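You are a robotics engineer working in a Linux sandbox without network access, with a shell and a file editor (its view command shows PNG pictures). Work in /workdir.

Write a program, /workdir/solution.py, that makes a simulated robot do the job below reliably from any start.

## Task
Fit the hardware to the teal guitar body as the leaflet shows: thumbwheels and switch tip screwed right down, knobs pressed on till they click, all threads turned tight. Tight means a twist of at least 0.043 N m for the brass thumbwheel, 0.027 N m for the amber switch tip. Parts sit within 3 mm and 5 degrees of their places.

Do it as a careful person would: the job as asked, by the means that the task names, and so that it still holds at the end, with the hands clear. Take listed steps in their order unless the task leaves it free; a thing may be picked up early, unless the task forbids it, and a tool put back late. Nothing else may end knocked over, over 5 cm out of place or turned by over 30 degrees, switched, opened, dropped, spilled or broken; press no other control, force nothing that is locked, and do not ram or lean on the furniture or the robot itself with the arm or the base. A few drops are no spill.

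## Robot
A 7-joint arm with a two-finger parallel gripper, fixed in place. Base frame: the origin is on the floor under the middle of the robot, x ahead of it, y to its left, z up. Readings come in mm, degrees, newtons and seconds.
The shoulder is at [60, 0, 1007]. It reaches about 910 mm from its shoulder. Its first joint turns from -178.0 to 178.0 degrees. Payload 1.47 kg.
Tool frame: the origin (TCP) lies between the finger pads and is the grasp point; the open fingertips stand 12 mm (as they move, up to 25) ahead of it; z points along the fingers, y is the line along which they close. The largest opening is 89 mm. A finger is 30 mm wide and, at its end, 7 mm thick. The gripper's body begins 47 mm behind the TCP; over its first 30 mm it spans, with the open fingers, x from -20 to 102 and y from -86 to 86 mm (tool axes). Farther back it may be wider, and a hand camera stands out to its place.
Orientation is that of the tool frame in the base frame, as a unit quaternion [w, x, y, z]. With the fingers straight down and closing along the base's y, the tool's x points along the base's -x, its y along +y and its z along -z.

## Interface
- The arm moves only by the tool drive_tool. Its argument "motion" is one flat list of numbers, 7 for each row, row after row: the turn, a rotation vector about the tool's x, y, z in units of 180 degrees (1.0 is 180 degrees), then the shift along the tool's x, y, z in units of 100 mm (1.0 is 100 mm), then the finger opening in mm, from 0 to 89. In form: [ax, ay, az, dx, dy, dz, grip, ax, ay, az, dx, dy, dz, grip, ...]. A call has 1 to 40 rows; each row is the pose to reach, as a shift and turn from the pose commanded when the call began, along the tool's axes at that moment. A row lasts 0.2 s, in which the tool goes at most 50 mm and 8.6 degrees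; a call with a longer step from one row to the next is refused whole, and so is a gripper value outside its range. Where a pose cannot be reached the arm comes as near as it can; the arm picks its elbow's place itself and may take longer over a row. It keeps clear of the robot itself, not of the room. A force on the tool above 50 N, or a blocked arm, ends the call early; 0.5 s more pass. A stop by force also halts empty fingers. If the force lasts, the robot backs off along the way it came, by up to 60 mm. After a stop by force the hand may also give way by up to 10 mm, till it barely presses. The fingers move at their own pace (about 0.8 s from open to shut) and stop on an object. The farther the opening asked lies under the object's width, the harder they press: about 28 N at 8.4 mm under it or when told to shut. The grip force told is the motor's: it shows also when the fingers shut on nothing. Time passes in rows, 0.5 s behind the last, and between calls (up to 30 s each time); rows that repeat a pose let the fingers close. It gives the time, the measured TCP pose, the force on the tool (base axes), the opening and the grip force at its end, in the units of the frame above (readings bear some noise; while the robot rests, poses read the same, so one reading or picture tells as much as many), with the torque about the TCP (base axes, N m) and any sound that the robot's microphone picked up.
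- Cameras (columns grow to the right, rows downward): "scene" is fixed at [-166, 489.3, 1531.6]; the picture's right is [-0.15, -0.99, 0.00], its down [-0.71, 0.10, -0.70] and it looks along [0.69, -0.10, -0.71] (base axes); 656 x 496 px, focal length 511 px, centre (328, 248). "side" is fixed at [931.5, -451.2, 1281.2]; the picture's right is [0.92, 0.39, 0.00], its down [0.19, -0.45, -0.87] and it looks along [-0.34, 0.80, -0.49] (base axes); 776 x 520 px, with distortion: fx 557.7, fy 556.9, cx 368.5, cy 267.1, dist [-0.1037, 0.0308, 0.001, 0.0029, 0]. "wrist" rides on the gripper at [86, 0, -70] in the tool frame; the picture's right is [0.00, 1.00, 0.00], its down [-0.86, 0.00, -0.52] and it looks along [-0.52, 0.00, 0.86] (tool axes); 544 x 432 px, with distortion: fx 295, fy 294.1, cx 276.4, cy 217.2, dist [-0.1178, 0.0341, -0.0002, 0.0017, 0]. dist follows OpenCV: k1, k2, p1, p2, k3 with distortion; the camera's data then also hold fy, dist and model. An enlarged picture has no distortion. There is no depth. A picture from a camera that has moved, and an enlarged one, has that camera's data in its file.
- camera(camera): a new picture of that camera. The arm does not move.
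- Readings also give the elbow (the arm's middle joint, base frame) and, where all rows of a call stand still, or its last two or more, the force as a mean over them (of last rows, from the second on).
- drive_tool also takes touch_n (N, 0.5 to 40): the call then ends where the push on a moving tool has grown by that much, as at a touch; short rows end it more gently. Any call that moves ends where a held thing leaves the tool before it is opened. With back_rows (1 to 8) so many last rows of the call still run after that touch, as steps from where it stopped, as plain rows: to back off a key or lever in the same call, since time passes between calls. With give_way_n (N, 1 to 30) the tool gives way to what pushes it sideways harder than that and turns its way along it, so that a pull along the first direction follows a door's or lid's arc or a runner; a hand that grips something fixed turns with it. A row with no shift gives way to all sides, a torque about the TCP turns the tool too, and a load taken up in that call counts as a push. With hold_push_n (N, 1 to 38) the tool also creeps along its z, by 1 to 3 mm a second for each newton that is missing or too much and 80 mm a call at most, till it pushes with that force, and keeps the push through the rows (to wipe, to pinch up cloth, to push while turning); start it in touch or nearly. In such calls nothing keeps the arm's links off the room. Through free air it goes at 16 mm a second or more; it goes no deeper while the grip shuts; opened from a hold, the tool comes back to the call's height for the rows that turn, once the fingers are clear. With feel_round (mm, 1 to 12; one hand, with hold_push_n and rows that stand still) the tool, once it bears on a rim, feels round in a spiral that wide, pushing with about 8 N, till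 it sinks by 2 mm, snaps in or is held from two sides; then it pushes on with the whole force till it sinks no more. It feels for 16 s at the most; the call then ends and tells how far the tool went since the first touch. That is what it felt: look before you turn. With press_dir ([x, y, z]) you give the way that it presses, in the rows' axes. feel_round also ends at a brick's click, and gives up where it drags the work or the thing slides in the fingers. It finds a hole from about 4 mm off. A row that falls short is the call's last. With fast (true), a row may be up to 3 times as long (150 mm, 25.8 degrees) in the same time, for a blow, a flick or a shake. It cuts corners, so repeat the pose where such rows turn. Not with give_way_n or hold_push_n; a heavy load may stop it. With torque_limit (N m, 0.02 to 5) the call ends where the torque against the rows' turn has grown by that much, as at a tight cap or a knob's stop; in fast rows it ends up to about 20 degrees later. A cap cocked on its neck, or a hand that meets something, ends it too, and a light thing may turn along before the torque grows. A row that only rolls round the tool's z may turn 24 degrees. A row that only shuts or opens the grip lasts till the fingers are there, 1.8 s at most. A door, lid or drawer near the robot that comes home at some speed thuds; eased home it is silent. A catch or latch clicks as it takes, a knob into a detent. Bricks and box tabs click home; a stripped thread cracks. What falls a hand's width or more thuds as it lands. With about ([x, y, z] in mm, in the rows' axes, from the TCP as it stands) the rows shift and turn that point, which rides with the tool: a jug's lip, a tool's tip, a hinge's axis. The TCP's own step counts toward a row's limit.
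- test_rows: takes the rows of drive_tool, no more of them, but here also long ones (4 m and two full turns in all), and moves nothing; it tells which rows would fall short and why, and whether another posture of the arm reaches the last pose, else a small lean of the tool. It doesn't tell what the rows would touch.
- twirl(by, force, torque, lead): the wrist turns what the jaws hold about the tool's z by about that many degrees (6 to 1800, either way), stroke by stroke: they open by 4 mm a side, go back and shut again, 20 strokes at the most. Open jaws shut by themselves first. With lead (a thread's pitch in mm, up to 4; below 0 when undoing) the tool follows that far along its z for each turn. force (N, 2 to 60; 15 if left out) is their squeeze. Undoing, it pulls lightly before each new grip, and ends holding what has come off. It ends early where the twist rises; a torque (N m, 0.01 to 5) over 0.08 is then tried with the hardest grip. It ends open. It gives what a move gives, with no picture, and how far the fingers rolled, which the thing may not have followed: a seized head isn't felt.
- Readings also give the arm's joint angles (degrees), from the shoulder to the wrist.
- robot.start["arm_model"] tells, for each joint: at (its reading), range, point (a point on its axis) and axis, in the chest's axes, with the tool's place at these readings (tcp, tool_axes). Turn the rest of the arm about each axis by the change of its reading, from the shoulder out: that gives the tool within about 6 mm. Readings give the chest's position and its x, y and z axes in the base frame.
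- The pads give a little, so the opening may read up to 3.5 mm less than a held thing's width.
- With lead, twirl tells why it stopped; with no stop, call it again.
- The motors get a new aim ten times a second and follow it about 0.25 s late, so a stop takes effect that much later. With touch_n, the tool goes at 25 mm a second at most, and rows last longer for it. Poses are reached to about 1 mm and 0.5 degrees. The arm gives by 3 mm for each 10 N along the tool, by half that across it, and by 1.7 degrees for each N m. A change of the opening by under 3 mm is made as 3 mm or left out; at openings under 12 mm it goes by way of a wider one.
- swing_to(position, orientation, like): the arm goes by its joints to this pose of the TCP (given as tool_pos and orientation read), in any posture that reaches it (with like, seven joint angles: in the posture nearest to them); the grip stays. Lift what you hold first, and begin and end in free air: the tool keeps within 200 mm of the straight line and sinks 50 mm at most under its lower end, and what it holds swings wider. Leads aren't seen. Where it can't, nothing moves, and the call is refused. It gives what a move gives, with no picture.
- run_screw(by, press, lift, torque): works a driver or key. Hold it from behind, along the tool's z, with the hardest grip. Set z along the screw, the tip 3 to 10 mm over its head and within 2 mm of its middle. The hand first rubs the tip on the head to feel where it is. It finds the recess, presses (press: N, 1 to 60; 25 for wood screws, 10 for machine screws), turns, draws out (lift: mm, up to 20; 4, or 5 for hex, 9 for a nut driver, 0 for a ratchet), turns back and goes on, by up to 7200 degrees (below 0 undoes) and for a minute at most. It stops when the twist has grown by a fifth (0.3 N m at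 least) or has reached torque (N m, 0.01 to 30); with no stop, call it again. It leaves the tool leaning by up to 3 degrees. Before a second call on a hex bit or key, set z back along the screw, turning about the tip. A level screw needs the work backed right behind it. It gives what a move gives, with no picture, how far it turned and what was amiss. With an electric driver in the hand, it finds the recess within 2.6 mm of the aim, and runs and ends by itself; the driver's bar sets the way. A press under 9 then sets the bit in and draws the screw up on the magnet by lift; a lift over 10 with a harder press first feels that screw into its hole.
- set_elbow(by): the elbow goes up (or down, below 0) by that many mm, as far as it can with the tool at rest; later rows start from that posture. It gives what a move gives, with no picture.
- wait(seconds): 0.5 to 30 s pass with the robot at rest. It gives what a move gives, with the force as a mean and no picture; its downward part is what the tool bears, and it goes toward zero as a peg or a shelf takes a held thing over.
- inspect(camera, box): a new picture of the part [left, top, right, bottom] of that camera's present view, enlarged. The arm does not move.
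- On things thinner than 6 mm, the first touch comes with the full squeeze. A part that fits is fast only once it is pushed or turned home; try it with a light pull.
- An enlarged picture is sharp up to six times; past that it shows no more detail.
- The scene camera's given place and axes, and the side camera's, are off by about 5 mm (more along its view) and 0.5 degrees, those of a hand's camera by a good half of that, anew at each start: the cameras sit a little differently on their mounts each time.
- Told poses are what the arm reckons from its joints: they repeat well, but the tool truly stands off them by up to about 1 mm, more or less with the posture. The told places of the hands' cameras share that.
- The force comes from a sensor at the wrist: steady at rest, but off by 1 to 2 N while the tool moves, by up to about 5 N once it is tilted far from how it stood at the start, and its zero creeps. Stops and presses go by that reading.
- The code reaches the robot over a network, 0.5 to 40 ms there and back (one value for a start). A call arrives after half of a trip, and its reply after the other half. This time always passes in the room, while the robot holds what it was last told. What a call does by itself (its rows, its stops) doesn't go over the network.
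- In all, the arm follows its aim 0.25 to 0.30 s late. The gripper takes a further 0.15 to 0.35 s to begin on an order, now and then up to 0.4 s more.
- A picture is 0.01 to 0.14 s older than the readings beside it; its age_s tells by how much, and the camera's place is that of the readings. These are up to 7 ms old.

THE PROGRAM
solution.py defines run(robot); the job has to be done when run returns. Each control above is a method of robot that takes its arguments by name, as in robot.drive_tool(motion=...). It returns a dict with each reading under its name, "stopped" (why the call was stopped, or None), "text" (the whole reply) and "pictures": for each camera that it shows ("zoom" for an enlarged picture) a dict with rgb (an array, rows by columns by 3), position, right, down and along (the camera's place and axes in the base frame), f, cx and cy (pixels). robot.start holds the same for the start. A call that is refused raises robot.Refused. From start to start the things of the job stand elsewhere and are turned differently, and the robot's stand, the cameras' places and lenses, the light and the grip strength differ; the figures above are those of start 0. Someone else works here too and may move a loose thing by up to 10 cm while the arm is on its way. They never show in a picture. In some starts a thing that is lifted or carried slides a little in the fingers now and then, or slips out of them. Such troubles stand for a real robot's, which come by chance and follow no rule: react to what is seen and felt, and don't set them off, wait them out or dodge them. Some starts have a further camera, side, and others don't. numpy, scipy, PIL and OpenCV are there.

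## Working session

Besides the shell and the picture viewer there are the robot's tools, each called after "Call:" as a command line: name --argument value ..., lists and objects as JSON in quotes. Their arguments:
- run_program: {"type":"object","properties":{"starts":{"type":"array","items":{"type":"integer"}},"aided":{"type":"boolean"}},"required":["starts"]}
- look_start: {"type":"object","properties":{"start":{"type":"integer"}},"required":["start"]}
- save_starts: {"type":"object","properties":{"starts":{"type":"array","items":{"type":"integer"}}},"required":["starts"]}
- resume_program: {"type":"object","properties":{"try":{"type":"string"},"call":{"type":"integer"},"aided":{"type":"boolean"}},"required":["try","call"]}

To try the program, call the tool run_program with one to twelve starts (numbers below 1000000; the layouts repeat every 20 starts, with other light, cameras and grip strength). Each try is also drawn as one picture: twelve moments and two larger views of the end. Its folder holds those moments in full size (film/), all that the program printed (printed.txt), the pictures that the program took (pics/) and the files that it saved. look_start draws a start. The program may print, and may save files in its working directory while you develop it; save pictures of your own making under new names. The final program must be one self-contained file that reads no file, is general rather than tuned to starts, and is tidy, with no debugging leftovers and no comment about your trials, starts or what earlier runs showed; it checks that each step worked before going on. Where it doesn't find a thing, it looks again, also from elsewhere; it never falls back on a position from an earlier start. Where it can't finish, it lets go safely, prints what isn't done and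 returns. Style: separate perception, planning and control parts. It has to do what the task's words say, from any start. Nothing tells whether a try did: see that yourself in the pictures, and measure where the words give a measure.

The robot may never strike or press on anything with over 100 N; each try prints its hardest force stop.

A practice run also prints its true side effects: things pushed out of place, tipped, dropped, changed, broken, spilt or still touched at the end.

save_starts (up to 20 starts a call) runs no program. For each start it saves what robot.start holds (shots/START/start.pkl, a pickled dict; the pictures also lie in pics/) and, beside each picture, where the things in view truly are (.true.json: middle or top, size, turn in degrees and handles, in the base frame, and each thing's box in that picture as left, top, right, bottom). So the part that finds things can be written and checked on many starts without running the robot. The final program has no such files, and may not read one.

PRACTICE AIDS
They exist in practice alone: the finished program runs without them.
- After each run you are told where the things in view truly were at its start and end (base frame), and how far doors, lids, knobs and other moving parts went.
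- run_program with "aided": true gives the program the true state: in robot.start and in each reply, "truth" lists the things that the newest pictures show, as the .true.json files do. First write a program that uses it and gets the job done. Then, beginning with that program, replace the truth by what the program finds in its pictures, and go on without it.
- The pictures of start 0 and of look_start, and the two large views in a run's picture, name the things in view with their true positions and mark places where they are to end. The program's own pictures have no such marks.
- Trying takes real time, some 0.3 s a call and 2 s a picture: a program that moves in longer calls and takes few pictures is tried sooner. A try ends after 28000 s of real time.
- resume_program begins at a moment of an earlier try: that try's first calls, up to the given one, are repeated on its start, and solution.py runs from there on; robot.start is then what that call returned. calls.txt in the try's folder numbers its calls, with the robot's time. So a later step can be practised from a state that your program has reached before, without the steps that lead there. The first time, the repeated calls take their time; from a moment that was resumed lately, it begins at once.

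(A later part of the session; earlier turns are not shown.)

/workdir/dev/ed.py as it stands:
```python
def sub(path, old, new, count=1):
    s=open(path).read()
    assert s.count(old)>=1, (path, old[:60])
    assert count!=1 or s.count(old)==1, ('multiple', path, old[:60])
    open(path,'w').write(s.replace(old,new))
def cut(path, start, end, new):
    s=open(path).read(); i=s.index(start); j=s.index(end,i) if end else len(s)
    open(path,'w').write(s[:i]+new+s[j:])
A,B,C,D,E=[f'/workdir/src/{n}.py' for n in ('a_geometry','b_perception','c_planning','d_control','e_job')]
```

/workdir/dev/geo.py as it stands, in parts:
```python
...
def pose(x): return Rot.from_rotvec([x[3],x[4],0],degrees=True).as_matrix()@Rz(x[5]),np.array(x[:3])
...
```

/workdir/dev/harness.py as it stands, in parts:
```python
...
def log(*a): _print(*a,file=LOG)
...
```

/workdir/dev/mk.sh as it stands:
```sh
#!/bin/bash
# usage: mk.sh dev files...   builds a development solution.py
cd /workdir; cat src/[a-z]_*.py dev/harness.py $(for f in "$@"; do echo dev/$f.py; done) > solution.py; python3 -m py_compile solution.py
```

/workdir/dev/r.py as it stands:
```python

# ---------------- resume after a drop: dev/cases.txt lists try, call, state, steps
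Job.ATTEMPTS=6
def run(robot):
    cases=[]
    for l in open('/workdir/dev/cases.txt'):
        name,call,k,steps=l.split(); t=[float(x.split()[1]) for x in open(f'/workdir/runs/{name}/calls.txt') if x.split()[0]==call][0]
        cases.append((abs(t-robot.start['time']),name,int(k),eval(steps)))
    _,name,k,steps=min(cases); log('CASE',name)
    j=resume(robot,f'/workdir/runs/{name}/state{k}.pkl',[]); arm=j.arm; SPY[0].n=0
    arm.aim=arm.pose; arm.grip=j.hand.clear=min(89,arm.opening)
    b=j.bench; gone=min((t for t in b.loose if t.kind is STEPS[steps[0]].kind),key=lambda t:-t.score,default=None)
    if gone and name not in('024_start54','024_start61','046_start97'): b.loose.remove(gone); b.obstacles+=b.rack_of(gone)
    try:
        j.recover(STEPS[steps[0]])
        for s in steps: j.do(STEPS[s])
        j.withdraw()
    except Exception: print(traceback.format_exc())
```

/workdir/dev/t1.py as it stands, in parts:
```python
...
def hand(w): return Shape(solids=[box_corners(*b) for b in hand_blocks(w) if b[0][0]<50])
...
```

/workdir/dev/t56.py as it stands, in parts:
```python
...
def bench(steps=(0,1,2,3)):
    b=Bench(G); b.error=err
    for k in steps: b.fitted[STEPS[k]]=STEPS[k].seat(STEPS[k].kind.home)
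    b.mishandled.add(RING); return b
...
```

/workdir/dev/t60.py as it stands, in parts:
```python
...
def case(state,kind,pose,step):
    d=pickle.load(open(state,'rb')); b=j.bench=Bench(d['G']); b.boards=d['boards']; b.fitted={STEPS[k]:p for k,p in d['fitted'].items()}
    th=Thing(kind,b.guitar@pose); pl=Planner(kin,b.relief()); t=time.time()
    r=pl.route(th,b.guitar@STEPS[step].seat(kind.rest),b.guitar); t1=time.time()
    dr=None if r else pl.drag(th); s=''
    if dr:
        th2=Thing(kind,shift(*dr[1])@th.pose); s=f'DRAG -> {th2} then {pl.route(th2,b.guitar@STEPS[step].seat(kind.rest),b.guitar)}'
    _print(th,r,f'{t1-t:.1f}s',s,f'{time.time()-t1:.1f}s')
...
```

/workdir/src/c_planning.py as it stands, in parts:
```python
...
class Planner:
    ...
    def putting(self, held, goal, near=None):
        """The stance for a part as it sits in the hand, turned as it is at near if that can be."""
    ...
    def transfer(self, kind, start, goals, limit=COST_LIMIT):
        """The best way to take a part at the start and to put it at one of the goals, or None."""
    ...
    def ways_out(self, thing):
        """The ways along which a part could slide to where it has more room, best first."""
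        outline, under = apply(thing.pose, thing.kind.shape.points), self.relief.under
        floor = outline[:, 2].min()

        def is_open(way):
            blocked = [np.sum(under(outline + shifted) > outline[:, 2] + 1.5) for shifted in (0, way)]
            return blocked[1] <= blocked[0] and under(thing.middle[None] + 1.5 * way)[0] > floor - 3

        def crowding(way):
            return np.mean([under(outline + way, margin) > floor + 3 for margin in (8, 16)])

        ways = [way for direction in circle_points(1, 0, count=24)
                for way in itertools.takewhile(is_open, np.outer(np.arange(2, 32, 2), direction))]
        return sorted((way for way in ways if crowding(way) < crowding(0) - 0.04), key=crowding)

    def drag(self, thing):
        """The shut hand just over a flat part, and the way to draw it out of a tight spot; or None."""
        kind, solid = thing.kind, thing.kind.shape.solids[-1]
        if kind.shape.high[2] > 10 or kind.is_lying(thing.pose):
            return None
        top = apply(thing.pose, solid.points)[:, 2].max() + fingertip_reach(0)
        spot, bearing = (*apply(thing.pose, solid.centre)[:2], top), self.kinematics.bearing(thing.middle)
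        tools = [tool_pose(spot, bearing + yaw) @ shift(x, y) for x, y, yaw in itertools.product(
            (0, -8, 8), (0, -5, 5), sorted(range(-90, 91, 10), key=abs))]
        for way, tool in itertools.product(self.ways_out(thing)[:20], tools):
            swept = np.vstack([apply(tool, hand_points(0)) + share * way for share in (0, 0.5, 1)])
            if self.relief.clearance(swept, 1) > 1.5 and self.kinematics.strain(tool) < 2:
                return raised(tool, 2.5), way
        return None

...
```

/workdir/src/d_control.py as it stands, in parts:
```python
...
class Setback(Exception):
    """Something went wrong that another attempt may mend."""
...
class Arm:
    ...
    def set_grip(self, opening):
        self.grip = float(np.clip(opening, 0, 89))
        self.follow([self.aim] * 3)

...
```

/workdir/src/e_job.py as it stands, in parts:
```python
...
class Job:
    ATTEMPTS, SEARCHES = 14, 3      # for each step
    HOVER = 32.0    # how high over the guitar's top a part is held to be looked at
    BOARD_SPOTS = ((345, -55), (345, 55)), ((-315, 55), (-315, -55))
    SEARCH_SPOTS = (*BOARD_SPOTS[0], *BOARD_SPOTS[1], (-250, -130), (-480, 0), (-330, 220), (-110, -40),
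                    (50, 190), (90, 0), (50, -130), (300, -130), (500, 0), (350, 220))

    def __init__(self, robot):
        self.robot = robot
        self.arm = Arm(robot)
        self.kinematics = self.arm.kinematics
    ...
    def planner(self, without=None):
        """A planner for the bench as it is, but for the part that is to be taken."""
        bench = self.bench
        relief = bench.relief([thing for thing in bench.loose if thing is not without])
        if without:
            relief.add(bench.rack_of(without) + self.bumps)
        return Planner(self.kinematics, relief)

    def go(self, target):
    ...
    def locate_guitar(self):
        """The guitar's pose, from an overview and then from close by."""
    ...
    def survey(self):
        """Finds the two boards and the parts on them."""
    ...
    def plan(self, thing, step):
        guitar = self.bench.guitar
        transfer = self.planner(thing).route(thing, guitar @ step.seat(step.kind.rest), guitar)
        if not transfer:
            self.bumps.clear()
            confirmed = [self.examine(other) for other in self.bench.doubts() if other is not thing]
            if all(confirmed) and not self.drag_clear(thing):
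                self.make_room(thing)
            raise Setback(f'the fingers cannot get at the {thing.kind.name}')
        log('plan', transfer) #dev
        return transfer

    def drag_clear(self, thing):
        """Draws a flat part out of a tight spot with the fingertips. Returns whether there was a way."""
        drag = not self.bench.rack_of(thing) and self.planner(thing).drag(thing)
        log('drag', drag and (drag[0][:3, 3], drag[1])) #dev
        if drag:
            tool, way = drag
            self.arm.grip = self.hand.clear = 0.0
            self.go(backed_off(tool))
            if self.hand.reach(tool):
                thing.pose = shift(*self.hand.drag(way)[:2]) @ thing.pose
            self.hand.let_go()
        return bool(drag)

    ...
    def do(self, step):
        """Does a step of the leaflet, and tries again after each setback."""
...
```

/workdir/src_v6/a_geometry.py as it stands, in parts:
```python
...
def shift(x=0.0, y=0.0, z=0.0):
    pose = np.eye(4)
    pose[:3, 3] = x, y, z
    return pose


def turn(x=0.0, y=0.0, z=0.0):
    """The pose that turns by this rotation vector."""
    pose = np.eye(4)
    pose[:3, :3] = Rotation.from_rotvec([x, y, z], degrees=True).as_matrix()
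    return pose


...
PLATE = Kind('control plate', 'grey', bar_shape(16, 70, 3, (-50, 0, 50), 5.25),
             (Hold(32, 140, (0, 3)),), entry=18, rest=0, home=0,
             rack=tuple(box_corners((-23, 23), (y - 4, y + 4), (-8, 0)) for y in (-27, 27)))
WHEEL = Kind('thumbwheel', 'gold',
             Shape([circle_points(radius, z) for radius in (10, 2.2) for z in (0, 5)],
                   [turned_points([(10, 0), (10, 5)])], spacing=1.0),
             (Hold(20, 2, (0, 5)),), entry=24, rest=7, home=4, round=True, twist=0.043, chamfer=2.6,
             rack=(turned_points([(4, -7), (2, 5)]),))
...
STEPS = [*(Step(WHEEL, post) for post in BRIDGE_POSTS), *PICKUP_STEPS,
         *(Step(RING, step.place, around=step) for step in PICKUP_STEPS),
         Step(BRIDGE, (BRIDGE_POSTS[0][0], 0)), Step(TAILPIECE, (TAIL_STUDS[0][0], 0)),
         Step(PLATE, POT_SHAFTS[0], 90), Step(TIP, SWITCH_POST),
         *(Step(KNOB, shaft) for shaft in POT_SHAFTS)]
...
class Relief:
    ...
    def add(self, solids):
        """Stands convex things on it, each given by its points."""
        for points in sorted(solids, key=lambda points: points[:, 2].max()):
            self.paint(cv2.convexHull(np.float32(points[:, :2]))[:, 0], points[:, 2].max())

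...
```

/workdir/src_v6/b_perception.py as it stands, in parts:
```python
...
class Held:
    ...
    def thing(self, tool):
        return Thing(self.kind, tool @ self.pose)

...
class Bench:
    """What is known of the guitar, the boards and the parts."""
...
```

```bash
cd /workdir; cat > /tmp/e2.py <<'EOF'
import sys; sys.path.insert(0,'/workdir/dev')
from ed import *
sub(E,'''        log('plan', transfer) #dev
''','''        log('plan', transfer) #dev
        if transfer.cost > self.AWKWARD and self.drag_clear(thing):
            raise Setback(f'the {thing.kind.name} lay in a tight spot')
''')
sub(E,'''    HOVER = 32.0 ''','''    AWKWARD = 8.0   # the cost of a transfer beyond which a part is rather drawn clear first
    HOVER = 32.0 ''')
EOF
python3 /tmp/e2.py
cat > dev/f4.py <<'EOF'

# ---------------- fault injection: wheels, the plate and a ring are let go over tight spots
import random
_put=Job.put; DROPPED=set()
SPOTS={WHEEL:[(8,24),(-8,-24),(85,25),(93,-24),(136,15),(0,-22),(77,20)],PLATE:[(-80,-76),(-70,70),(-85,-128),(-92,-77),(-140,0)]}
def _bad_put(self,step,stance):
    if step in DROPPED or step.kind not in SPOTS: return _put(self,step,stance)
    DROPPED.add(step); arm=self.arm; rnd=random.Random(int(arm.pose[0,3]*977+arm.joints[6]*31))
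    spot=rnd.choice(SPOTS[step.kind]); G=self.bench.guitar
    high=(3 if step.kind is WHEEL else 22)
    st=self.planner().putting(arm.held,G@shift(*spot,high)@turn(z=step.yaw if spot[0]!=-140 else 0)) 
    log('INJECT',step.kind.name,spot,bool(st))
    if not st: return _put(self,step,stance)
    self.go(st.tool); self.hand.clear=st.opening; arm.held=None; arm.set_grip(st.opening)
    raise Setback('(injected) slipped')
Job.put=_bad_put
def _work(self):
    self.bench=Bench(self.locate_guitar()); self.survey()
    for k in (0,1,8): self.do(STEPS[k])
Job.work=_work
EOF
dev/mk.sh f4 cap
```

```text
(no output)
```

Call:
run_program --starts '[3,9,12,17,26,34]' --aided true

```text
start 3: the program ran to its end; ended at 600 s after 296 calls; force stops 0; side effects: none; picture: runs/054_start3/film.png
truly, at the start (base frame, mm): teal guitar body middle [428.0, 258.0, 773.0], turned -45.0 degrees; black bridge pickup middle [696.0, 140.0, 761.0], turned -86.0 degrees; cream pickup ring middle [556.0, 5.0, 752.0], turned 105.0 degrees; gold neck pickup middle [783.0, 52.0, 761.0], turned -17.0 degrees; cream pickup ring middle [624.0, -109.0, 751.0], turned 154.0 degrees; six-saddle bridge middle [217.0, 519.0, 755.0], turned 43.0 degrees; black tailpiece middle [237.0, 573.0, 754.0], turned 70.0 degrees; white control plate middle [111.0, 419.0, 757.0], turned -47.0 degrees; brass thumbwheel middle [158.0, 518.0, 757.0], turned -47.0 degrees; black dome knob middle [112.0, 496.0, 757.0], turned -47.0 degrees; brass thumbwheel middle [213.0, 459.0, 757.0], turned -47.0 degrees; black dome knob middle [160.0, 439.0, 757.0], turned 71.0 degrees; amber switch tip middle [188.0, 416.0, 757.0], turned -47.0 degrees; pickup board middle [658.0, 21.0,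 744.0], turned -45.0 degrees
truly, at the end (base frame, mm): teal guitar body middle [427.0, 257.0, 773.0], turned -45.0 degrees; black bridge pickup middle [696.0, 140.0, 761.0], turned -86.0 degrees; cream pickup ring middle [556.0, 5.0, 752.0], turned 105.0 degrees; gold neck pickup middle [783.0, 52.0, 761.0], turned -17.0 degrees; cream pickup ring middle [624.0, -109.0, 751.0], turned 154.0 degrees; six-saddle bridge middle [217.0, 519.0, 755.0], turned 43.0 degrees; black tailpiece middle [237.0, 573.0, 754.0], turned 70.0 degrees; white control plate middle [286.0, 249.0, 784.0], turned -45.0 degrees; brass thumbwheel middle [355.0, 277.0, 789.0], turned 156.0 degrees; black dome knob middle [112.0, 496.0, 757.0], turned -47.0 degrees; brass thumbwheel middle [407.0, 330.0, 789.0], turned -8.0 degrees; black dome knob middle [160.0, 439.0, 757.0], turned 71.0 degrees; amber switch tip middle [188.0, 416.0, 757.0], turned -47.0 degrees; hardware board middle [176.0, 480.0, 750.0], turned -47.0 degrees
Trying again: (injected) slipped.
Trying again: the fingers cannot get at the thumbwheel.
Trying again: (injected) slipped.
Trying again: the fingers cannot get at the thumbwheel.
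Trying again: the fingers cannot get at the thumbwheel.
Trying again: the fingers cannot get at the thumbwheel.
Trying again: the arm did not get where it was sent.
Trying again: (injected) slipped.
Trying again: the fingers cannot get at the control plate.
Not done: black pickup, gold pickup, pickup ring, pickup ring, bridge, tailpiece, switch tip, knob, knob.

start 9: the program ran to its end; ended at 542 s after 264 calls; force stops 0; side effects: none; picture: runs/054_start9/film.png
truly, at the start (base frame, mm): teal guitar body middle [392.0, 294.0, 773.0], turned -45.0 degrees; black bridge pickup middle [641.0, 155.0, 761.0], turned 86.0 degrees; cream pickup ring middle [546.0, 40.0, 752.0], turned -47.0 degrees; gold neck pickup middle [680.0, 15.0, 761.0], turned -84.0 degrees; cream pickup ring middle [615.0, -39.0, 752.0], turned -142.0 degrees; six-saddle bridge middle [195.0, 563.0, 755.0], turned 45.0 degrees; black tailpiece middle [264.0, 528.0, 754.0], turned -45.0 degrees; white control plate middle [92.0, 460.0, 757.0], turned -45.0 degrees; brass thumbwheel middle [136.0, 560.0, 757.0], turned -45.0 degrees; black dome knob middle [91.0, 537.0, 757.0], turned -45.0 degrees; brass thumbwheel middle [192.0, 503.0, 757.0], turned -45.0 degrees; black dome knob middle [130.0, 498.0, 757.0], turned -45.0 degrees; amber switch tip middle [169.0, 459.0, 757.0], turned -45.0 degrees; pickup board middle [617.0, 51.0, 744.0], turned -47.0 degrees
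truly, at the end (base frame, mm): teal guitar body middle [393.0, 293.0, 773.0], turned -45.0 degrees; cream pickup ring middle [546.0, 40.0, 752.0], turned -47.0 degrees; gold neck pickup middle [680.0, 15.0, 761.0], turned -84.0 degrees; cream pickup ring middle [615.0, -39.0, 752.0], turned -142.0 degrees; six-saddle bridge middle [195.0, 563.0, 755.0], turned 45.0 degrees; black tailpiece middle [265.0, 528.0, 754.0], turned -45.0 degrees; white control plate middle [252.0, 284.0, 784.0], turned -45.0 degrees; brass thumbwheel middle [320.0, 313.0, 789.0], turned -40.0 degrees; black dome knob middle [91.0, 537.0, 757.0], turned -45.0 degrees; brass thumbwheel middle [372.0, 365.0, 789.0], turned -111.0 degrees; black dome knob middle [130.0, 498.0, 757.0], turned -45.0 degrees; amber switch tip middle [169.0, 459.0, 757.0], turned -45.0 degrees; hardware board middle [156.0, 524.0, 750.0], turned -45.0 degrees
Trying again: (injected) slipped.
Trying again: the fingers cannot get at the thumbwheel.
Trying again: (injected) slipped.
Trying again: the fingers cannot get at the thumbwheel.
Trying again: (injected) slipped.
Trying again: the part slipped out of the fingers.
Trying again: the control plate lay in a tight spot.
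Not done: black pickup, gold pickup, pickup ring, pickup ring, bridge, tailpiece, switch tip, knob, knob.

start 12: the program ran to its end; ended at 459 s after 225 calls; force stops 0; side effects: none; picture: runs/054_start12/film.png
truly, at the start (base frame, mm): teal guitar body middle [428.0, 39.0, 773.0], turned -93.0 degrees; black bridge pickup middle [488.0, -252.0, 761.0], turned 93.0 degrees; cream pickup ring middle [376.0, -267.0, 752.0], turned -95.0 degrees; gold neck pickup middle [517.0, -368.0, 761.0], turned -56.0 degrees; cream pickup ring middle [356.0, -357.0, 752.0], turned -61.0 degrees; six-saddle bridge middle [467.0, 365.0, 755.0], turned 2.0 degrees; black tailpiece middle [513.0, 366.0, 754.0], turned 2.0 degrees; white control plate middle [321.0, 359.0, 757.0], turned -88.0 degrees; brass thumbwheel middle [422.0, 403.0, 757.0], turned -88.0 degrees; black dome knob middle [373.0, 416.0, 757.0], turned -88.0 degrees; brass thumbwheel middle [425.0, 323.0, 757.0], turned -88.0 degrees; black dome knob middle [375.0, 361.0, 757.0], turned -88.0 degrees; amber switch tip middle [377.0, 306.0, 757.0], turned -88.0 degrees; hardware board middle [411.0, 363.0, 750.0], turned -88.0 degrees
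truly, at the end (base frame, mm): teal guitar body middle [427.0, 38.0, 773.0], turned -93.0 degrees; black bridge pickup middle [488.0, -252.0, 761.0], turned 93.0 degrees; cream pickup ring middle [376.0, -267.0, 752.0], turned -95.0 degrees; gold neck pickup middle [517.0, -368.0, 761.0], turned -56.0 degrees; cream pickup ring middle [356.0, -357.0, 752.0], turned -61.0 degrees; six-saddle bridge middle [467.0, 365.0, 755.0], turned 2.0 degrees; black tailpiece middle [513.0, 366.0, 754.0], turned 2.0 degrees; white control plate middle [328.0, 137.0, 784.0], turned -93.0 degrees; brass thumbwheel middle [393.0, 106.0, 789.0], turned 26.0 degrees; black dome knob middle [373.0, 416.0, 757.0], turned -88.0 degrees; brass thumbwheel middle [467.0, 102.0, 789.0], turned -121.0 degrees; black dome knob middle [375.0, 361.0, 757.0], turned -88.0 degrees; amber switch tip middle [377.0, 306.0, 757.0], turned -88.0 degrees; hardware board middle [411.0, 363.0, 750.0], turned -88.0 degrees
Trying again: (injected) slipped.
Trying again: the fingers cannot get at the thumbwheel.
Trying again: (injected) slipped.
Trying again: the fingers cannot get at the thumbwheel.
Trying again: (injected) slipped.
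Not done: black pickup, gold pickup, pickup ring, pickup ring, bridge, tailpiece, switch tip, knob, knob.

start 17: the program ran to its end; ended at 636 s after 295 calls; force stops 0; side effects: none; picture: runs/054_start17/film.png
truly, at the start (base frame, mm): teal guitar body middle [413.0, 243.0, 773.0], turned -46.0 degrees; black bridge pickup middle [646.0, 60.0, 761.0], turned -58.0 degrees; cream pickup ring middle [553.0, -16.0, 752.0], turned 148.0 degrees; gold neck pickup middle [723.0, 20.0, 761.0], turned 44.0 degrees; cream pickup ring middle [658.0, -46.0, 752.0], turned -45.0 degrees; six-saddle bridge middle [230.0, 528.0, 755.0], turned 45.0 degrees; black tailpiece middle [313.0, 499.0, 754.0], turned 144.0 degrees; white control plate middle [127.0, 424.0, 757.0], turned -45.0 degrees; brass thumbwheel middle [171.0, 525.0, 757.0], turned -45.0 degrees; black dome knob middle [101.0, 534.0, 750.0], turned -131.0 degrees; brass thumbwheel middle [228.0, 468.0, 757.0], turned -45.0 degrees; black dome knob middle [165.0, 462.0, 757.0], turned -45.0 degrees; amber switch tip middle [204.0, 424.0, 757.0], turned -45.0 degrees; hardware board middle [191.0, 488.0, 750.0], turned -45.0 degrees
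truly, at the end (base frame, mm): teal guitar body middle [413.0, 243.0, 773.0], turned -46.0 degrees; black bridge pickup middle [646.0, 60.0, 761.0], turned -58.0 degrees; cream pickup ring middle [553.0, -16.0, 752.0], turned 148.0 degrees; gold neck pickup middle [723.0, 20.0, 761.0], turned 44.0 degrees; cream pickup ring middle [658.0, -46.0, 752.0], turned -45.0 degrees; six-saddle bridge middle [230.0, 528.0, 755.0], turned 45.0 degrees; black tailpiece middle [313.0, 499.0, 754.0], turned 144.0 degrees; white control plate middle [272.0, 239.0, 784.0], turned -46.0 degrees; brass thumbwheel middle [394.0, 316.0, 789.0], turned 8.0 degrees; black dome knob middle [101.0, 534.0, 750.0], turned -131.0 degrees; brass thumbwheel middle [341.0, 265.0, 789.0], turned -51.0 degrees; black dome knob middle [165.0, 462.0, 757.0], turned -45.0 degrees; amber switch tip middle [204.0, 424.0, 757.0], turned -45.0 degrees; hardware board middle [191.0, 488.0, 750.0], turned -45.0 degrees
Trying again: (injected) slipped.
Trying again: the fingers cannot get at the thumbwheel.
Trying again: the fingers cannot get at the thumbwheel.
Trying again: the thumbwheel lay in a tight spot.
Trying again: the fingers met something beside the thumbwheel.
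Trying again: the fingers cannot get at the thumbwheel.
Trying again: (injected) slipped.
Trying again: the fingers cannot get at the thumbwheel.
Trying again: the thumbwheel lay in a tight spot.
Trying again: (injected) slipped.
Not done: black pickup, gold pickup, pickup ring, pickup ring, bridge, tailpiece, switch tip, knob, knob.

start 26: the program ran to its end; ended at 478 s after 218 calls; force stops 0; side effects: none; picture: runs/054_start26/film.png
truly, at the start (base frame, mm): teal guitar body middle [528.0, 284.0, 773.0], turned -44.0 degrees; black bridge pickup middle [758.0, 135.0, 761.0], turned -135.0 degrees; cream pickup ring middle [695.0, 50.0, 752.0], turned -47.0 degrees; gold neck pickup middle [837.0, 74.0, 761.0], turned -47.0 degrees; cream pickup ring middle [750.0, -8.0, 752.0], turned -47.0 degrees; six-saddle bridge middle [327.0, 555.0, 755.0], turned 51.0 degrees; black tailpiece middle [400.0, 505.0, 752.0], turned 132.0 degrees; white control plate middle [236.0, 441.0, 757.0], turned -39.0 degrees; brass thumbwheel middle [268.0, 545.0, 757.0], turned -39.0 degrees; black dome knob middle [227.0, 517.0, 757.0], turned -39.0 degrees; brass thumbwheel middle [331.0, 495.0, 757.0], turned -39.0 degrees; black dome knob middle [270.0, 483.0, 757.0], turned -39.0 degrees; amber switch tip middle [336.0, 445.0, 754.0], turned -125.0 degrees
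truly, at the end (base frame, mm): teal guitar body middle [528.0, 284.0, 773.0], turned -44.0 degrees; black bridge pickup middle [758.0, 135.0, 761.0], turned -135.0 degrees; cream pickup ring middle [695.0, 50.0, 752.0], turned -47.0 degrees; gold neck pickup middle [837.0, 74.0, 761.0], turned -47.0 degrees; cream pickup ring middle [750.0, -8.0, 752.0], turned -47.0 degrees; six-saddle bridge middle [327.0, 555.0, 755.0], turned 51.0 degrees; black tailpiece middle [400.0, 505.0, 752.0], turned 132.0 degrees; white control plate middle [236.0, 441.0, 757.0], turned -39.0 degrees; brass thumbwheel middle [526.0, 298.0, 772.0], turned 1.0 degrees; black dome knob middle [227.0, 517.0, 757.0], turned -39.0 degrees; brass thumbwheel middle [506.0, 356.0, 789.0], turned -100.0 degrees; black dome knob middle [270.0, 483.0, 757.0], turned -39.0 degrees; amber switch tip middle [335.0, 442.0, 754.0], turned -96.0 degrees; hardware board middle [292.0, 511.0, 750.0], turned -39.0 degrees; pickup board middle [766.0, 62.0, 744.0], turned -47.0 degrees; guitar hardware leaflet middle [816.0, 524.0, 873.0], turned -50.0 degrees
Trying again: (injected) slipped.
Trying again: the fingers cannot get at the thumbwheel.
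Trying again: the fingers cannot get at the thumbwheel.
Trying again: the fingers cannot get at the thumbwheel.
Trying again: the thumbwheel lay in a tight spot.
Trying again: (injected) slipped.
Trying again: the fingers cannot get at the thumbwheel.
Trying again: the fingers cannot get at the thumbwheel.
Trying again: the thumbwheel lay in a tight spot.
Trying again: the arm did not get where it was sent.
Stopped: the thumbwheel could not be fitted.
Not done: thumbwheel, black pickup, gold pickup, pickup ring, pickup ring, bridge, tailpiece, control plate, switch tip, knob, knob.

start 34: the program ran to its end; ended at 560 s after 272 calls; force stops 0; side effects: none; picture: runs/054_start34/film.png
truly, at the start (base frame, mm): teal guitar body middle [471.0, 252.0, 773.0], turned -44.0 degrees; black bridge pickup middle [746.0, 143.0, 758.0], turned 123.0 degrees; cream pickup ring middle [670.0, 43.0, 752.0], turned -60.0 degrees; gold neck pickup middle [827.0, 11.0, 761.0], turned 141.0 degrees; cream pickup ring middle [741.0, -60.0, 751.0], turned 49.0 degrees; six-saddle bridge middle [301.0, 528.0, 755.0], turned 45.0 degrees; black tailpiece middle [334.0, 560.0, 754.0], turned 45.0 degrees; white control plate middle [198.0, 424.0, 757.0], turned -45.0 degrees; brass thumbwheel middle [242.0, 525.0, 757.0], turned -45.0 degrees; black dome knob middle [197.0, 501.0, 757.0], turned -45.0 degrees; brass thumbwheel middle [298.0, 468.0, 757.0], turned -45.0 degrees; black dome knob middle [236.0, 462.0, 757.0], turned -45.0 degrees; amber switch tip middle [275.0, 424.0, 757.0], turned -45.0 degrees
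truly, at the end (base frame, mm): teal guitar body middle [471.0, 252.0, 773.0], turned -44.0 degrees; black bridge pickup middle [746.0, 143.0, 758.0], turned 123.0 degrees; cream pickup ring middle [670.0, 43.0, 752.0], turned -60.0 degrees; gold neck pickup middle [827.0, 11.0, 761.0], turned 141.0 degrees; cream pickup ring middle [741.0, -60.0, 751.0], turned 49.0 degrees; six-saddle bridge middle [301.0, 528.0, 755.0], turned 45.0 degrees; black tailpiece middle [333.0, 560.0, 754.0], turned 45.0 degrees; white control plate middle [331.0, 242.0, 784.0], turned -44.0 degrees; brass thumbwheel middle [449.0, 324.0, 789.0], turned 9.0 degrees; black dome knob middle [197.0, 501.0, 757.0], turned -45.0 degrees; brass thumbwheel middle [398.0, 271.0, 789.0], turned 8.0 degrees; black dome knob middle [236.0, 462.0, 757.0], turned -45.0 degrees; amber switch tip middle [275.0, 424.0, 757.0], turned -45.0 degrees; hardware board middle [261.0, 488.0, 750.0], turned -45.0 degrees
Trying again: (injected) slipped.
Trying again: the fingers cannot get at the thumbwheel.
Trying again: the arm did not get where it was sent.
Trying again: (injected) slipped.
Trying again: the fingers cannot get at the thumbwheel.
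Trying again: (injected) slipped.
Trying again: the fingers cannot get at the control plate.
Not done: black pickup, gold pickup, pickup ring, pickup ring, bridge, tailpiece, switch tip, knob, knob.
```

```bash
cd /workdir; for s in 26; do echo "== $s"; dev/L 054_start$s 28 300 150 -q | grep '^  T\|^!!!\|^plan\|^drag\|^examine\|^measured\|INJECT\|^\[' | cut -c1-190 | grep -v "set_e" | head -90; done
```

```text
== 26
  T 28 thumbw 269,546,773 y-38 t0
INJECT thumbwheel (0, -22) True
  T 29 thumbw 503,278,788 y-83 t0
  T 30 thumbw 503,278,772 y-84 t0
!!! Trying again: (injected) slipped. @ 30
examine thumb(-274.8,13.2,-24.5 t0 s0.78) thumb(-273.7,13.6,-24.5 t0 s0.94)
plan w20 f-3.0 c0.9 o32/32 p0/0 r-44/-7 at [331.24 494.86 776.98]
measured thumb(-273.8,13.4,-24.0 t0 s0.95)
plan w20 f-3.0 c0.8 o32/32 p0/0 r-44/-7 at [331.09 494.72 777.43]
  T 43 thumbw 331,495,764 y-39 t0
  T 44 thumbw 331,495,773 y-39 t0
  T 45 thumbw 498,348,815 y-98 t0
  T 48 thumbw 506,357,811 y-98 t0
  T 49 thumbw 507,356,791 y-101 t0
[49] drive 12r g14.0 touch_n=5 t102.2 p[506.0,356.4,810.5] F[0.1,-0.1,-0.1] T0.0 w19.5/19.9 ['stopped in row 12: touch']
  T 66 thumbw 506,356,789 y5 t0
[78] drive 14r g14.0 hold_push_n=3 torque_limit=0.05 t173.8 p[506.1,357.5,809.8] F[1.0,0.4,-0.4] T-0.03 w20.1/20.5 ['stopped in row 6: the torque grew
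examine thumb(0.1,-20.3,-9.5 t0 s0.78) thumb(-0.2,-21.6,-9.5 t0 s0.96)
drag (array([501.94, 277.91, 801.76]), array([9.9, 9.9, 0. ]))
[98] drive 7r g0.0 touch_n=3 t212.8 p[501.9,277.6,799.8] F[-0.2,-0.3,0.7] T-0.01 w0.0/21.3 ['stopped in row 6: touch']
  T 101 thumbw 506,281,772 y-84 t0
!!! Trying again: the fingers cannot get at the thumbwheel. @ 103
examine thumb(-0.9,-16.2,-9.5 t0 s0.84) thumb(-0.5,-16.7,-9.5 t0 s0.92)
drag None
!!! Trying again: the fingers cannot get at the thumbwheel. @ 112
examine thumb(0.5,-16.3,-9.4 t0 s0.92) thumb(-0.4,-16.3,-9.5 t0 s0.95)
drag (array([505.5 , 282.12, 801.61]), array([5.66, 5.66, 0. ]))
[124] drive 7r g0.0 touch_n=3 t271.9 p[505.3,282.0,799.5] F[-0.2,-0.3,0.8] T0.0 w0.0/20.4 ['stopped in row 4: touch']
  T 127 thumbw 508,284,772 y-84 t0
!!! Trying again: the fingers cannot get at the thumbwheel. @ 129
examine thumb(-0.9,-7.6,-9.5 t0 s0.95) thumb(-0.6,-13.4,-9.5 t0 s0.94)
plan w20 f3.0 c10.7 o25/32 p30/30 r77/37 at [507.44 283.81 801.99]
drag (array([507.44, 283.81, 801.61]), array([9.9, 9.9, 0. ]))
[141] drive 7r g0.0 touch_n=3 t305.2 p[507.6,283.8,799.6] F[0.0,0.1,0.6] T-0.01 w0.0/20.0 ['stopped in row 5: touch']
  T 144 thumbw 512,288,772 y-84 t0
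[144] drive 7r g0.0 touch_n=8 t309.1 p[515.5,292.9,799.7] F[-0.2,0.2,0.3] T0.0 w0.0/20.7 ['stopped in row 7: touch']
!!! Trying again: the thumbwheel lay in a tight spot. @ 146
examine thumb(-1.4,-1.5,-9.5 t0 s0.94) thumb(-0.3,-7.7,-9.5 t0 s0.94)
plan w20 f1.5 c2.8 o25/32 p-0/0 r77/7 at [511.6 287.65 796.29]
measured thumb(-1.6,-7.0,-9.1 t0 s0.97)
plan w20 f0.5 c2.7 o25/32 p0/0 r78/7 at [511.23 289.04 795.71]
  T 161 thumbw 513,288,780 y-83 t0
  T 162 thumbw 513,288,789 y-83 t0
INJECT thumbwheel (8, 24) True
  T 163 thumbw 541,305,789 y-7 t0
  T 164 thumbw 541,305,772 y-1 t0
!!! Trying again: (injected) slipped. @ 164
examine thumb(8.6,24.9,-9.5 t0 s0.80) thumb(7.8,25.2,-9.5 t0 s0.53)
examine thumb(8.6,24.9,-9.5 t0 s0.80) thumb(8.5,23.9,-11.5 t11 s0.99)
drag None
!!! Trying again: the fingers cannot get at the thumbwheel. @ 175
examine thumb(8.5,23.9,-11.5 t11 s0.99) thumb(8.5,25.0,-9.5 t0 s0.86)
drag (array([531.41, 303.24, 801.57]), array([-24.25, -14. , 0. ]))
[185] drive 7r g0.0 touch_n=3 t399.1 p[531.6,302.9,798.4] F[0.2,-0.2,0.3] T0.02 w0.0/21.4 ['stopped in row 5: touch']
  T 188 thumbw 529,298,774 y-1 t10
  T 190 thumbw 529,298,772 y0 t0
!!! Trying again: the fingers cannot get at the thumbwheel. @ 190
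examine thumb(4.5,11.4,-9.5 t0 s0.89) thumb(4.3,11.7,-9.5 t0 s0.95)
plan w20 f2.5 c6.5 o28/32 p30/30 r-118/37 at [528.61 298.26 801.44]
measured thumb(4.3,12.8,-9.7 t0 s0.96)
plan w20 f3.0 c10.9 o25/32 p30/30 r-103/37 at [529.36 298.98 801.77]
drag (array([529.36, 298.97, 801.39]), array([-7.73, -2.07, 0. ]))
[204] drive 7r g0.0 touch_n=3 t448.3 p[529.3,298.9,798.6] F[0.2,0.0,0.1] T0.0 w0.0/20.0 ['stopped in row 5: touch']
  T 207 thumbw 526,298,773 y1 t0
!!! Trying again: the thumbwheel lay in a tight spot. @ 209
examine thumb(-0.0,6.2,-9.7 t0 s0.96) thumb(2.0,9.3,-9.5 t0 s0.92)
plan w20 f0.5 c4.6 o25/32 p42/42 r-103/112 at [529.35 294.05 798.91]
[217] drive 21r g25.0 t477.5 p[523.6,293.9,852.0] F[1.5,0.6,-0.1] T0.18 w25.2/0.1 ['out of reach, approached as far as the arm can: row 18 (row 18: jo
!!! Trying again: the arm did not get where it was sent. @ 217
!!! Stopped: the thumbwheel could not be fitted. @ 217
[218] drive 4r g25.0 t478.4 p[521.7,293.0,901.6] F[1.3,0.1,0.0] T0.11 w25.2/0.1 ['out of reach, approached as far as the arm can: row 2 (row 2: joint 
!!! Not done: thumbwheel, black pickup, gold pickup, pickup ring, pickup ring, bridge, tailpiece, control plate, switch tip, knob, knob. @ 218
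```

```bash
cd /workdir; dev/L 054_start26 96 102 200; dev/L 054_start26 139 145 200;  dev/L 054_start26 184 190 200; dev/L 054_start26 213 217 420 | grep '^\['; grep -h -B1 "did not get" runs/054_start3/log.txt runs/054_start34/log.txt | cut -c1-420; for s in 3 9 12 17 34; do echo "== $s"; dev/L 054_start$s 28 300 150 -q | grep -A8 '^drag (' | grep '^drag\|^  T\|^examine' | cut -c1-120; done
```

```text
[96] drive 13r g0.0 t207.7 p[502.2,277.8,851.8] F[0.6,0.1,0.0] T-0.01 w0.0/22.5
[97] drive 14r g0.0 touch_n=4 t211.1 p[501.9,277.5,801.4] F[0.1,0.4,0.0] T0.0 w0.0/22.0
[98] drive 7r g0.0 touch_n=3 t212.8 p[501.9,277.6,799.8] F[-0.2,-0.3,0.7] T-0.01 w0.0/21.3 ['stopped in row 6: touch']
[99] drive 3r g0.0 t213.9 p[502.1,277.7,799.8] F[0.4,-0.1,0.1] T0.0 w0.0/21.7
[100] drive 2r g0.0 t214.8 p[502.2,277.8,799.8] F[0.0,-0.3,2.3] T-0.01 w0.0/20.8
  T 101 thumbw 506,281,772 y-84 t0
[101] drive 7r g0.0 touch_n=8 t216.8 p[511.6,287.3,799.9] F[0.0,-1.6,3.1] T-0.01 w0.0/21.6
[102] drive 3r g0.0 t217.9 p[511.6,287.3,799.9] F[0.0,-1.7,3.0] T0.0 w0.0/22.3
[139] drive 5r g0.0 t300.3 p[507.0,283.8,851.6] F[-0.3,0.0,-0.1] T0.0 w0.0/20.2
[140] drive 14r g0.0 touch_n=4 t303.7 p[507.0,284.0,801.9] F[0.3,0.0,-0.2] T0.0 w0.0/20.1
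[141] drive 7r g0.0 touch_n=3 t305.2 p[507.6,283.8,799.6] F[0.0,0.1,0.6] T-0.01 w0.0/20.0 ['stopped in row 5: touch']
[142] drive 3r g0.0 t306.4 p[507.7,283.8,799.6] F[-0.2,0.0,0.2] T-0.01 w0.0/20.6
[143] drive 2r g0.0 t307.3 p[507.8,283.9,799.6] F[-0.1,-0.5,2.4] T0.0 w0.0/19.9
  T 144 thumbw 512,288,772 y-84 t0
[144] drive 7r g0.0 touch_n=8 t309.1 p[515.5,292.9,799.7] F[-0.2,0.2,0.3] T0.0 w0.0/20.7 ['stopped in row 7: touch']
[145] drive 3r g0.0 t310.3 p[515.5,292.9,799.7] F[-0.1,0.3,-0.2] T-0.01 w0.0/20.2
[184] drive 14r g0.0 touch_n=4 t397.5 p[531.5,303.1,801.2] F[0.8,0.2,-0.5] T0.0 w0.0/21.2
[185] drive 7r g0.0 touch_n=3 t399.1 p[531.6,302.9,798.4] F[0.2,-0.2,0.3] T0.02 w0.0/21.4 ['stopped in row 5: touch']
[186] drive 3r g0.0 t400.2 p[531.7,303.0,798.4] F[0.3,-0.2,0.2] T0.01 w0.0/20.9
[187] drive 2r g0.0 t401.1 p[531.8,303.0,798.4] F[0.0,-0.2,2.3] T0.01 w0.0/21.3
  T 188 thumbw 529,298,774 y-1 t10
[188] drive 12r g0.0 touch_n=8 t404.1 p[507.1,289.8,798.6] F[1.2,0.4,2.8] T0.01 w0.0/21.3
[189] drive 3r g0.0 t405.2 p[507.1,289.8,798.6] F[1.5,0.6,2.5] T0.01 w0.0/21.6
  T 190 thumbw 529,298,772 y0 t0
[190] drive 5r g0.0 t406.7 p[507.6,289.4,847.3] F[0.4,0.0,-0.8] T0.01 w0.0/20.7
!!! Trying again: the fingers cannot get at the thumbwheel. @ 190

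===== thumbwheel (-52, -37)
[214] drive 4r g89.0 t463.1 p[465.7,298.2,882.1] F[0.7,0.0,-0.4] T-0.01 w88.8/0.0 q[-69,-8,109,138,-65,21,102]
[217] drive 21r g25.0 t477.5 p[523.6,293.9,852.0] F[1.5,0.6,-0.1] T0.18 w25.2/0.1 q[-159,-78,155,28,-117,-96,63] ['out of reach, approached as far as the arm can: row 18 (row 18: joint 6 at its end (1 is at the shoulder); short by 4.0 mm and 8.0 degrees)']
   [192] drive 26r g30.0 t409.3 p[353.1,277.7,846.2] F[0.2,-0.3,-0.2] T-0.01 w28.7/0.1 q[-16,93,106,121,95,-95,-176] ['out of reach, approached as far as the arm can: row 17 (row 17: joint 6, 7 at its end (1 is at the shoulder); short by 2.0 mm and 6.0 degrees)']
!!! Trying again: the arm did not get where it was sent. @ 192
--
   [118] drive 6r g32.0 t264.6 p[296.7,465.2,836.5] F[0.5,-0.7,-0.8] T0.01 w31.5/0.0 q[175,-65,-94,114,-71,74,46] ['out of reach, approached as far as the arm can: row 4 (row 4: joint 1 at its end (1 is at the shoulder); short by 10.0 mm and 4.0 degrees)']
!!! Trying again: the arm did not get where it was sent. @ 118
== 3
drag (array([468.84, 193.17, 801.14]), array([15. , 25.98, 0. ]))
  T 43 thumbw 480,209,772 y-98 t0
drag (array([468.65, 192.4 , 801.08]), array([ 4.66, 17.39, 0. ]))
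  T 132 thumbw 468,187,772 y-96 t0
drag (array([466.54, 191.11, 801.08]), array([14. , 24.25, 0. ]))
  T 147 thumbw 471,191,772 y-96 t0
drag (array([466.81, 194.81, 801.08]), array([12. , 20.78, 0. ]))
  T 162 thumbw 475,197,772 y-96 t0
drag (array([305.19, 267.65, 810.86]), array([-4.66, 17.39, 0. ]))
  T 264 plate 303,280,784 y-44 t0
== 9
drag (array([489.57, 209.88, 797.56]), array([ -4.14, -15.45, 0. ]))
  T 98 thumbw 492,200,768 y-85 t0
drag (array([448.77, 254.51, 801.53]), array([-14. , -24.25, 0. ]))
  T 129 thumbw 438,240,772 y-130 t0
drag (array([265.93, 323.33, 815.84]), array([-17.32, 10. , 0. ]))
  T 225 plate 266,323,786 y-77 t2
  T 228 plate 262,326,784 y-76 t0
== 12
drag (array([433.28, -29.44, 801.65]), array([-19.32, -5.18, 0. ]))
  T 92 thumbw 424,-30,773 y-151 t0
drag (array([433.97, -27.19, 801.6 ]), array([-27.05, -7.25, 0. ]))
  T 124 thumbw 416,-31,772 y-76 t0
== 17
drag (array([388.15, 239.53, 801.09]), array([9.9, 9.9, 0. ]))
  T 53 thumbw 394,245,772 y-81 t0
drag (array([393.01, 244.76, 801.13]), array([3.46, 2. , 0. ]))
  T 68 thumbw 396,247,772 y-81 t0
drag (array([394.54, 247.17, 801.16]), array([3.46, 2. , 0. ]))
drag (array([416.74, 262.7 , 801.16]), array([-20.78, -12. , 0. ]))
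  T 181 thumbw 414,260,773 y-94 t0
drag (array([413.04, 259.59, 801.05]), array([-3.86, -1.04, 0. ]))
  T 199 thumbw 412,260,773 y-93 t0
== 34
drag (array([535.2 , 215.95, 801.95]), array([-11.31, -11.31, 0. ]))
  T 43 thumbw 527,209,773 y-82 t0
drag (array([473.48, 271.64, 801.89]), array([-19.05, -11. , 0. ]))
  T 150 thumbw 465,262,772 y-84 t0
drag (array([343.03, 268.49, 811.24]), array([-14. , 24.25, 0. ]))
  T 236 plate 334,288,784 y135 t0
```

```bash
cd /workdir; cat > /tmp/e3.py <<'EOF'
import sys; sys.path.insert(0,'/workdir/dev')
from ed import *
sub(C,"for margin in (8, 16)])","for margin in (6, 11, 16)])")
sub(C,"crowding(way) < crowding(0) - 0.04","crowding(way) < crowding(0) - 0.01")
sub(C,'''        """The shut hand just over a flat part, and the way to draw it out of a tight spot; or None."""''',
'''        """The shut hand just over a flat part, and its way to draw the part out of a tight spot; or None.

        The part lags behind the fingers, so they go up to twice as far.
        """''')
sub(C,'''        for way, tool in itertools.product(self.ways_out(thing)[:20], tools):
''','''        ways = [way * stretch for way in self.ways_out(thing)[:12] for stretch in (2, 1.5, 1)]
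        for way, tool in itertools.product(ways, tools):
''')
sub(C,"for share in (0, 0.5, 1)])","for share in np.linspace(0, 1, 5)])")
sub(E,"shift(*self.hand.drag(way)[:2]) @ thing.pose","shift(*self.hand.drag(way)[:2] / 2) @ thing.pose")
EOF
python3 /tmp/e3.py; dev/mk.sh; sed -i 's/shift(\*dr\[1\])@th.pose/shift(*dr[1]\/2)@th.pose/' dev/t60.py; python3 dev/t60.py | grep DRAG | cut -c1-170
cat >> dev/cases.txt <<'EOF'
053_start70 447 8 [8]
053_start85 343 1 [1]
053_start63 208 3 [3]
EOF
sed -i "s/        j.recover(STEPS\[steps\[0\]\])/        if name=='053_start85': j.relocate_guitar()\n        j.recover(STEPS[steps[0]])/; s/Job.ATTEMPTS=6/Job.ATTEMPTS=9/" dev/r.py; ls runs/053_start85/*.pkl; grep -n "^343 \|^344 " runs/053_start85/calls.txt; dev/mk.sh r
```

```text
thumb(0.0,25.0,-9.5 t0 s1.00) None 9.3s DRAG -> thumb(0.0,9.0,-9.5 t0 s1.00) then w20 f1.5 c2.8 o25/32 p-0/-0 r76/-7 at [458.91 237.9  796.06] 0.8s
thumb(9.0,25.0,-9.5 t0 s1.00) None 9.8s DRAG -> thumb(5.4,11.5,-9.5 t0 s1.00) then w20 f2.5 c6.5 o28/32 p30/30 r-105/-37 at [464.44 235.84 801.21] 9.6s
thumb(-9.0,-25.0,-9.5 t0 s1.00) None 9.8s DRAG -> thumb(-5.4,-11.5,-9.5 t0 s1.00) then w20 f2.5 c6.5 o28/32 p30/30 r61/-37 at [440.54 227.34 801.21] 9.6s
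thumb(94.0,-25.0,-9.5 t0 s1.00) None 9.7s DRAG -> thumb(90.9,-13.4,-9.5 t0 s1.00) then w20 f3.0 c10.8 o25/32 p30/30 r-100/-37 at [507.05 157.7  801.71] 10.2s
thumb(85.0,20.0,-9.5 t0 s1.00) None 9.7s DRAG -> thumb(85.1,0.5,-9.5 t0 s1.00) then w20 f1.5 c1.9 o32/32 p-0/-0 r66/-7 at [512.82 171.63 796.06] 0.7s
thumb(135.0,16.0,-13.5 t0 s1.00) None 8.9s DRAG -> thumb(143.5,7.5,-13.5 t0 s1.00) then w20 f1.5 c3.1 o25/32 p0/-0 r-76/-7 at [559.   126.14 792.06] 0.9s
thumb(9.0,25.0,-9.5 t180 s1.00) None 2.3s DRAG -> thumb(5.4,11.5,-9.5 t180 s1.00) then STAGED w20 f-12.5 c6.4 o28/32 p30/30 r-105/36 at [464.44 235.84 801.21] 2.9s
plate(-80.0,-76.0,1.5 t0 s1.00) None 0.3s DRAG -> plate(-110.0,-75.9,1.5 t0 s1.00) then w32 f0.5 c6.4 o44/44 p0/0 r-67/-70 at [208.33 366.8  806.4 ] 0.6s
plate(-80.0,-128.0,1.5 t0 s1.00) None 0.3s DRAG -> plate(-104.3,-141.9,1.5 t0 s1.00) then w32 f0.5 c4.1 o44/44 p0/0 r-73/-79 at [206.8  275.24 806.4 ] 0.5s
plate(-60.0,70.0,1.5 t0 s1.00) None 0.3s DRAG -> plate(-45.8,84.1,1.5 t0 s1.00) then w32 f0.5 c4.5 o40/44 p0/0 r-87/-79 at [407.62 394.32 806.38] 0.5s
plate(-218.0,-0.0,-40.5 t0 s1.00) None 0.3s DRAG -> plate(-218.1,-30.0,-40.5 t0 s1.00) then None 0.5s
runs/053_start85/state0.pkl
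runs/053_start85/state1.pkl
343:343 725.7 s drive_tool
344:344 726.9 s drive_tool
```

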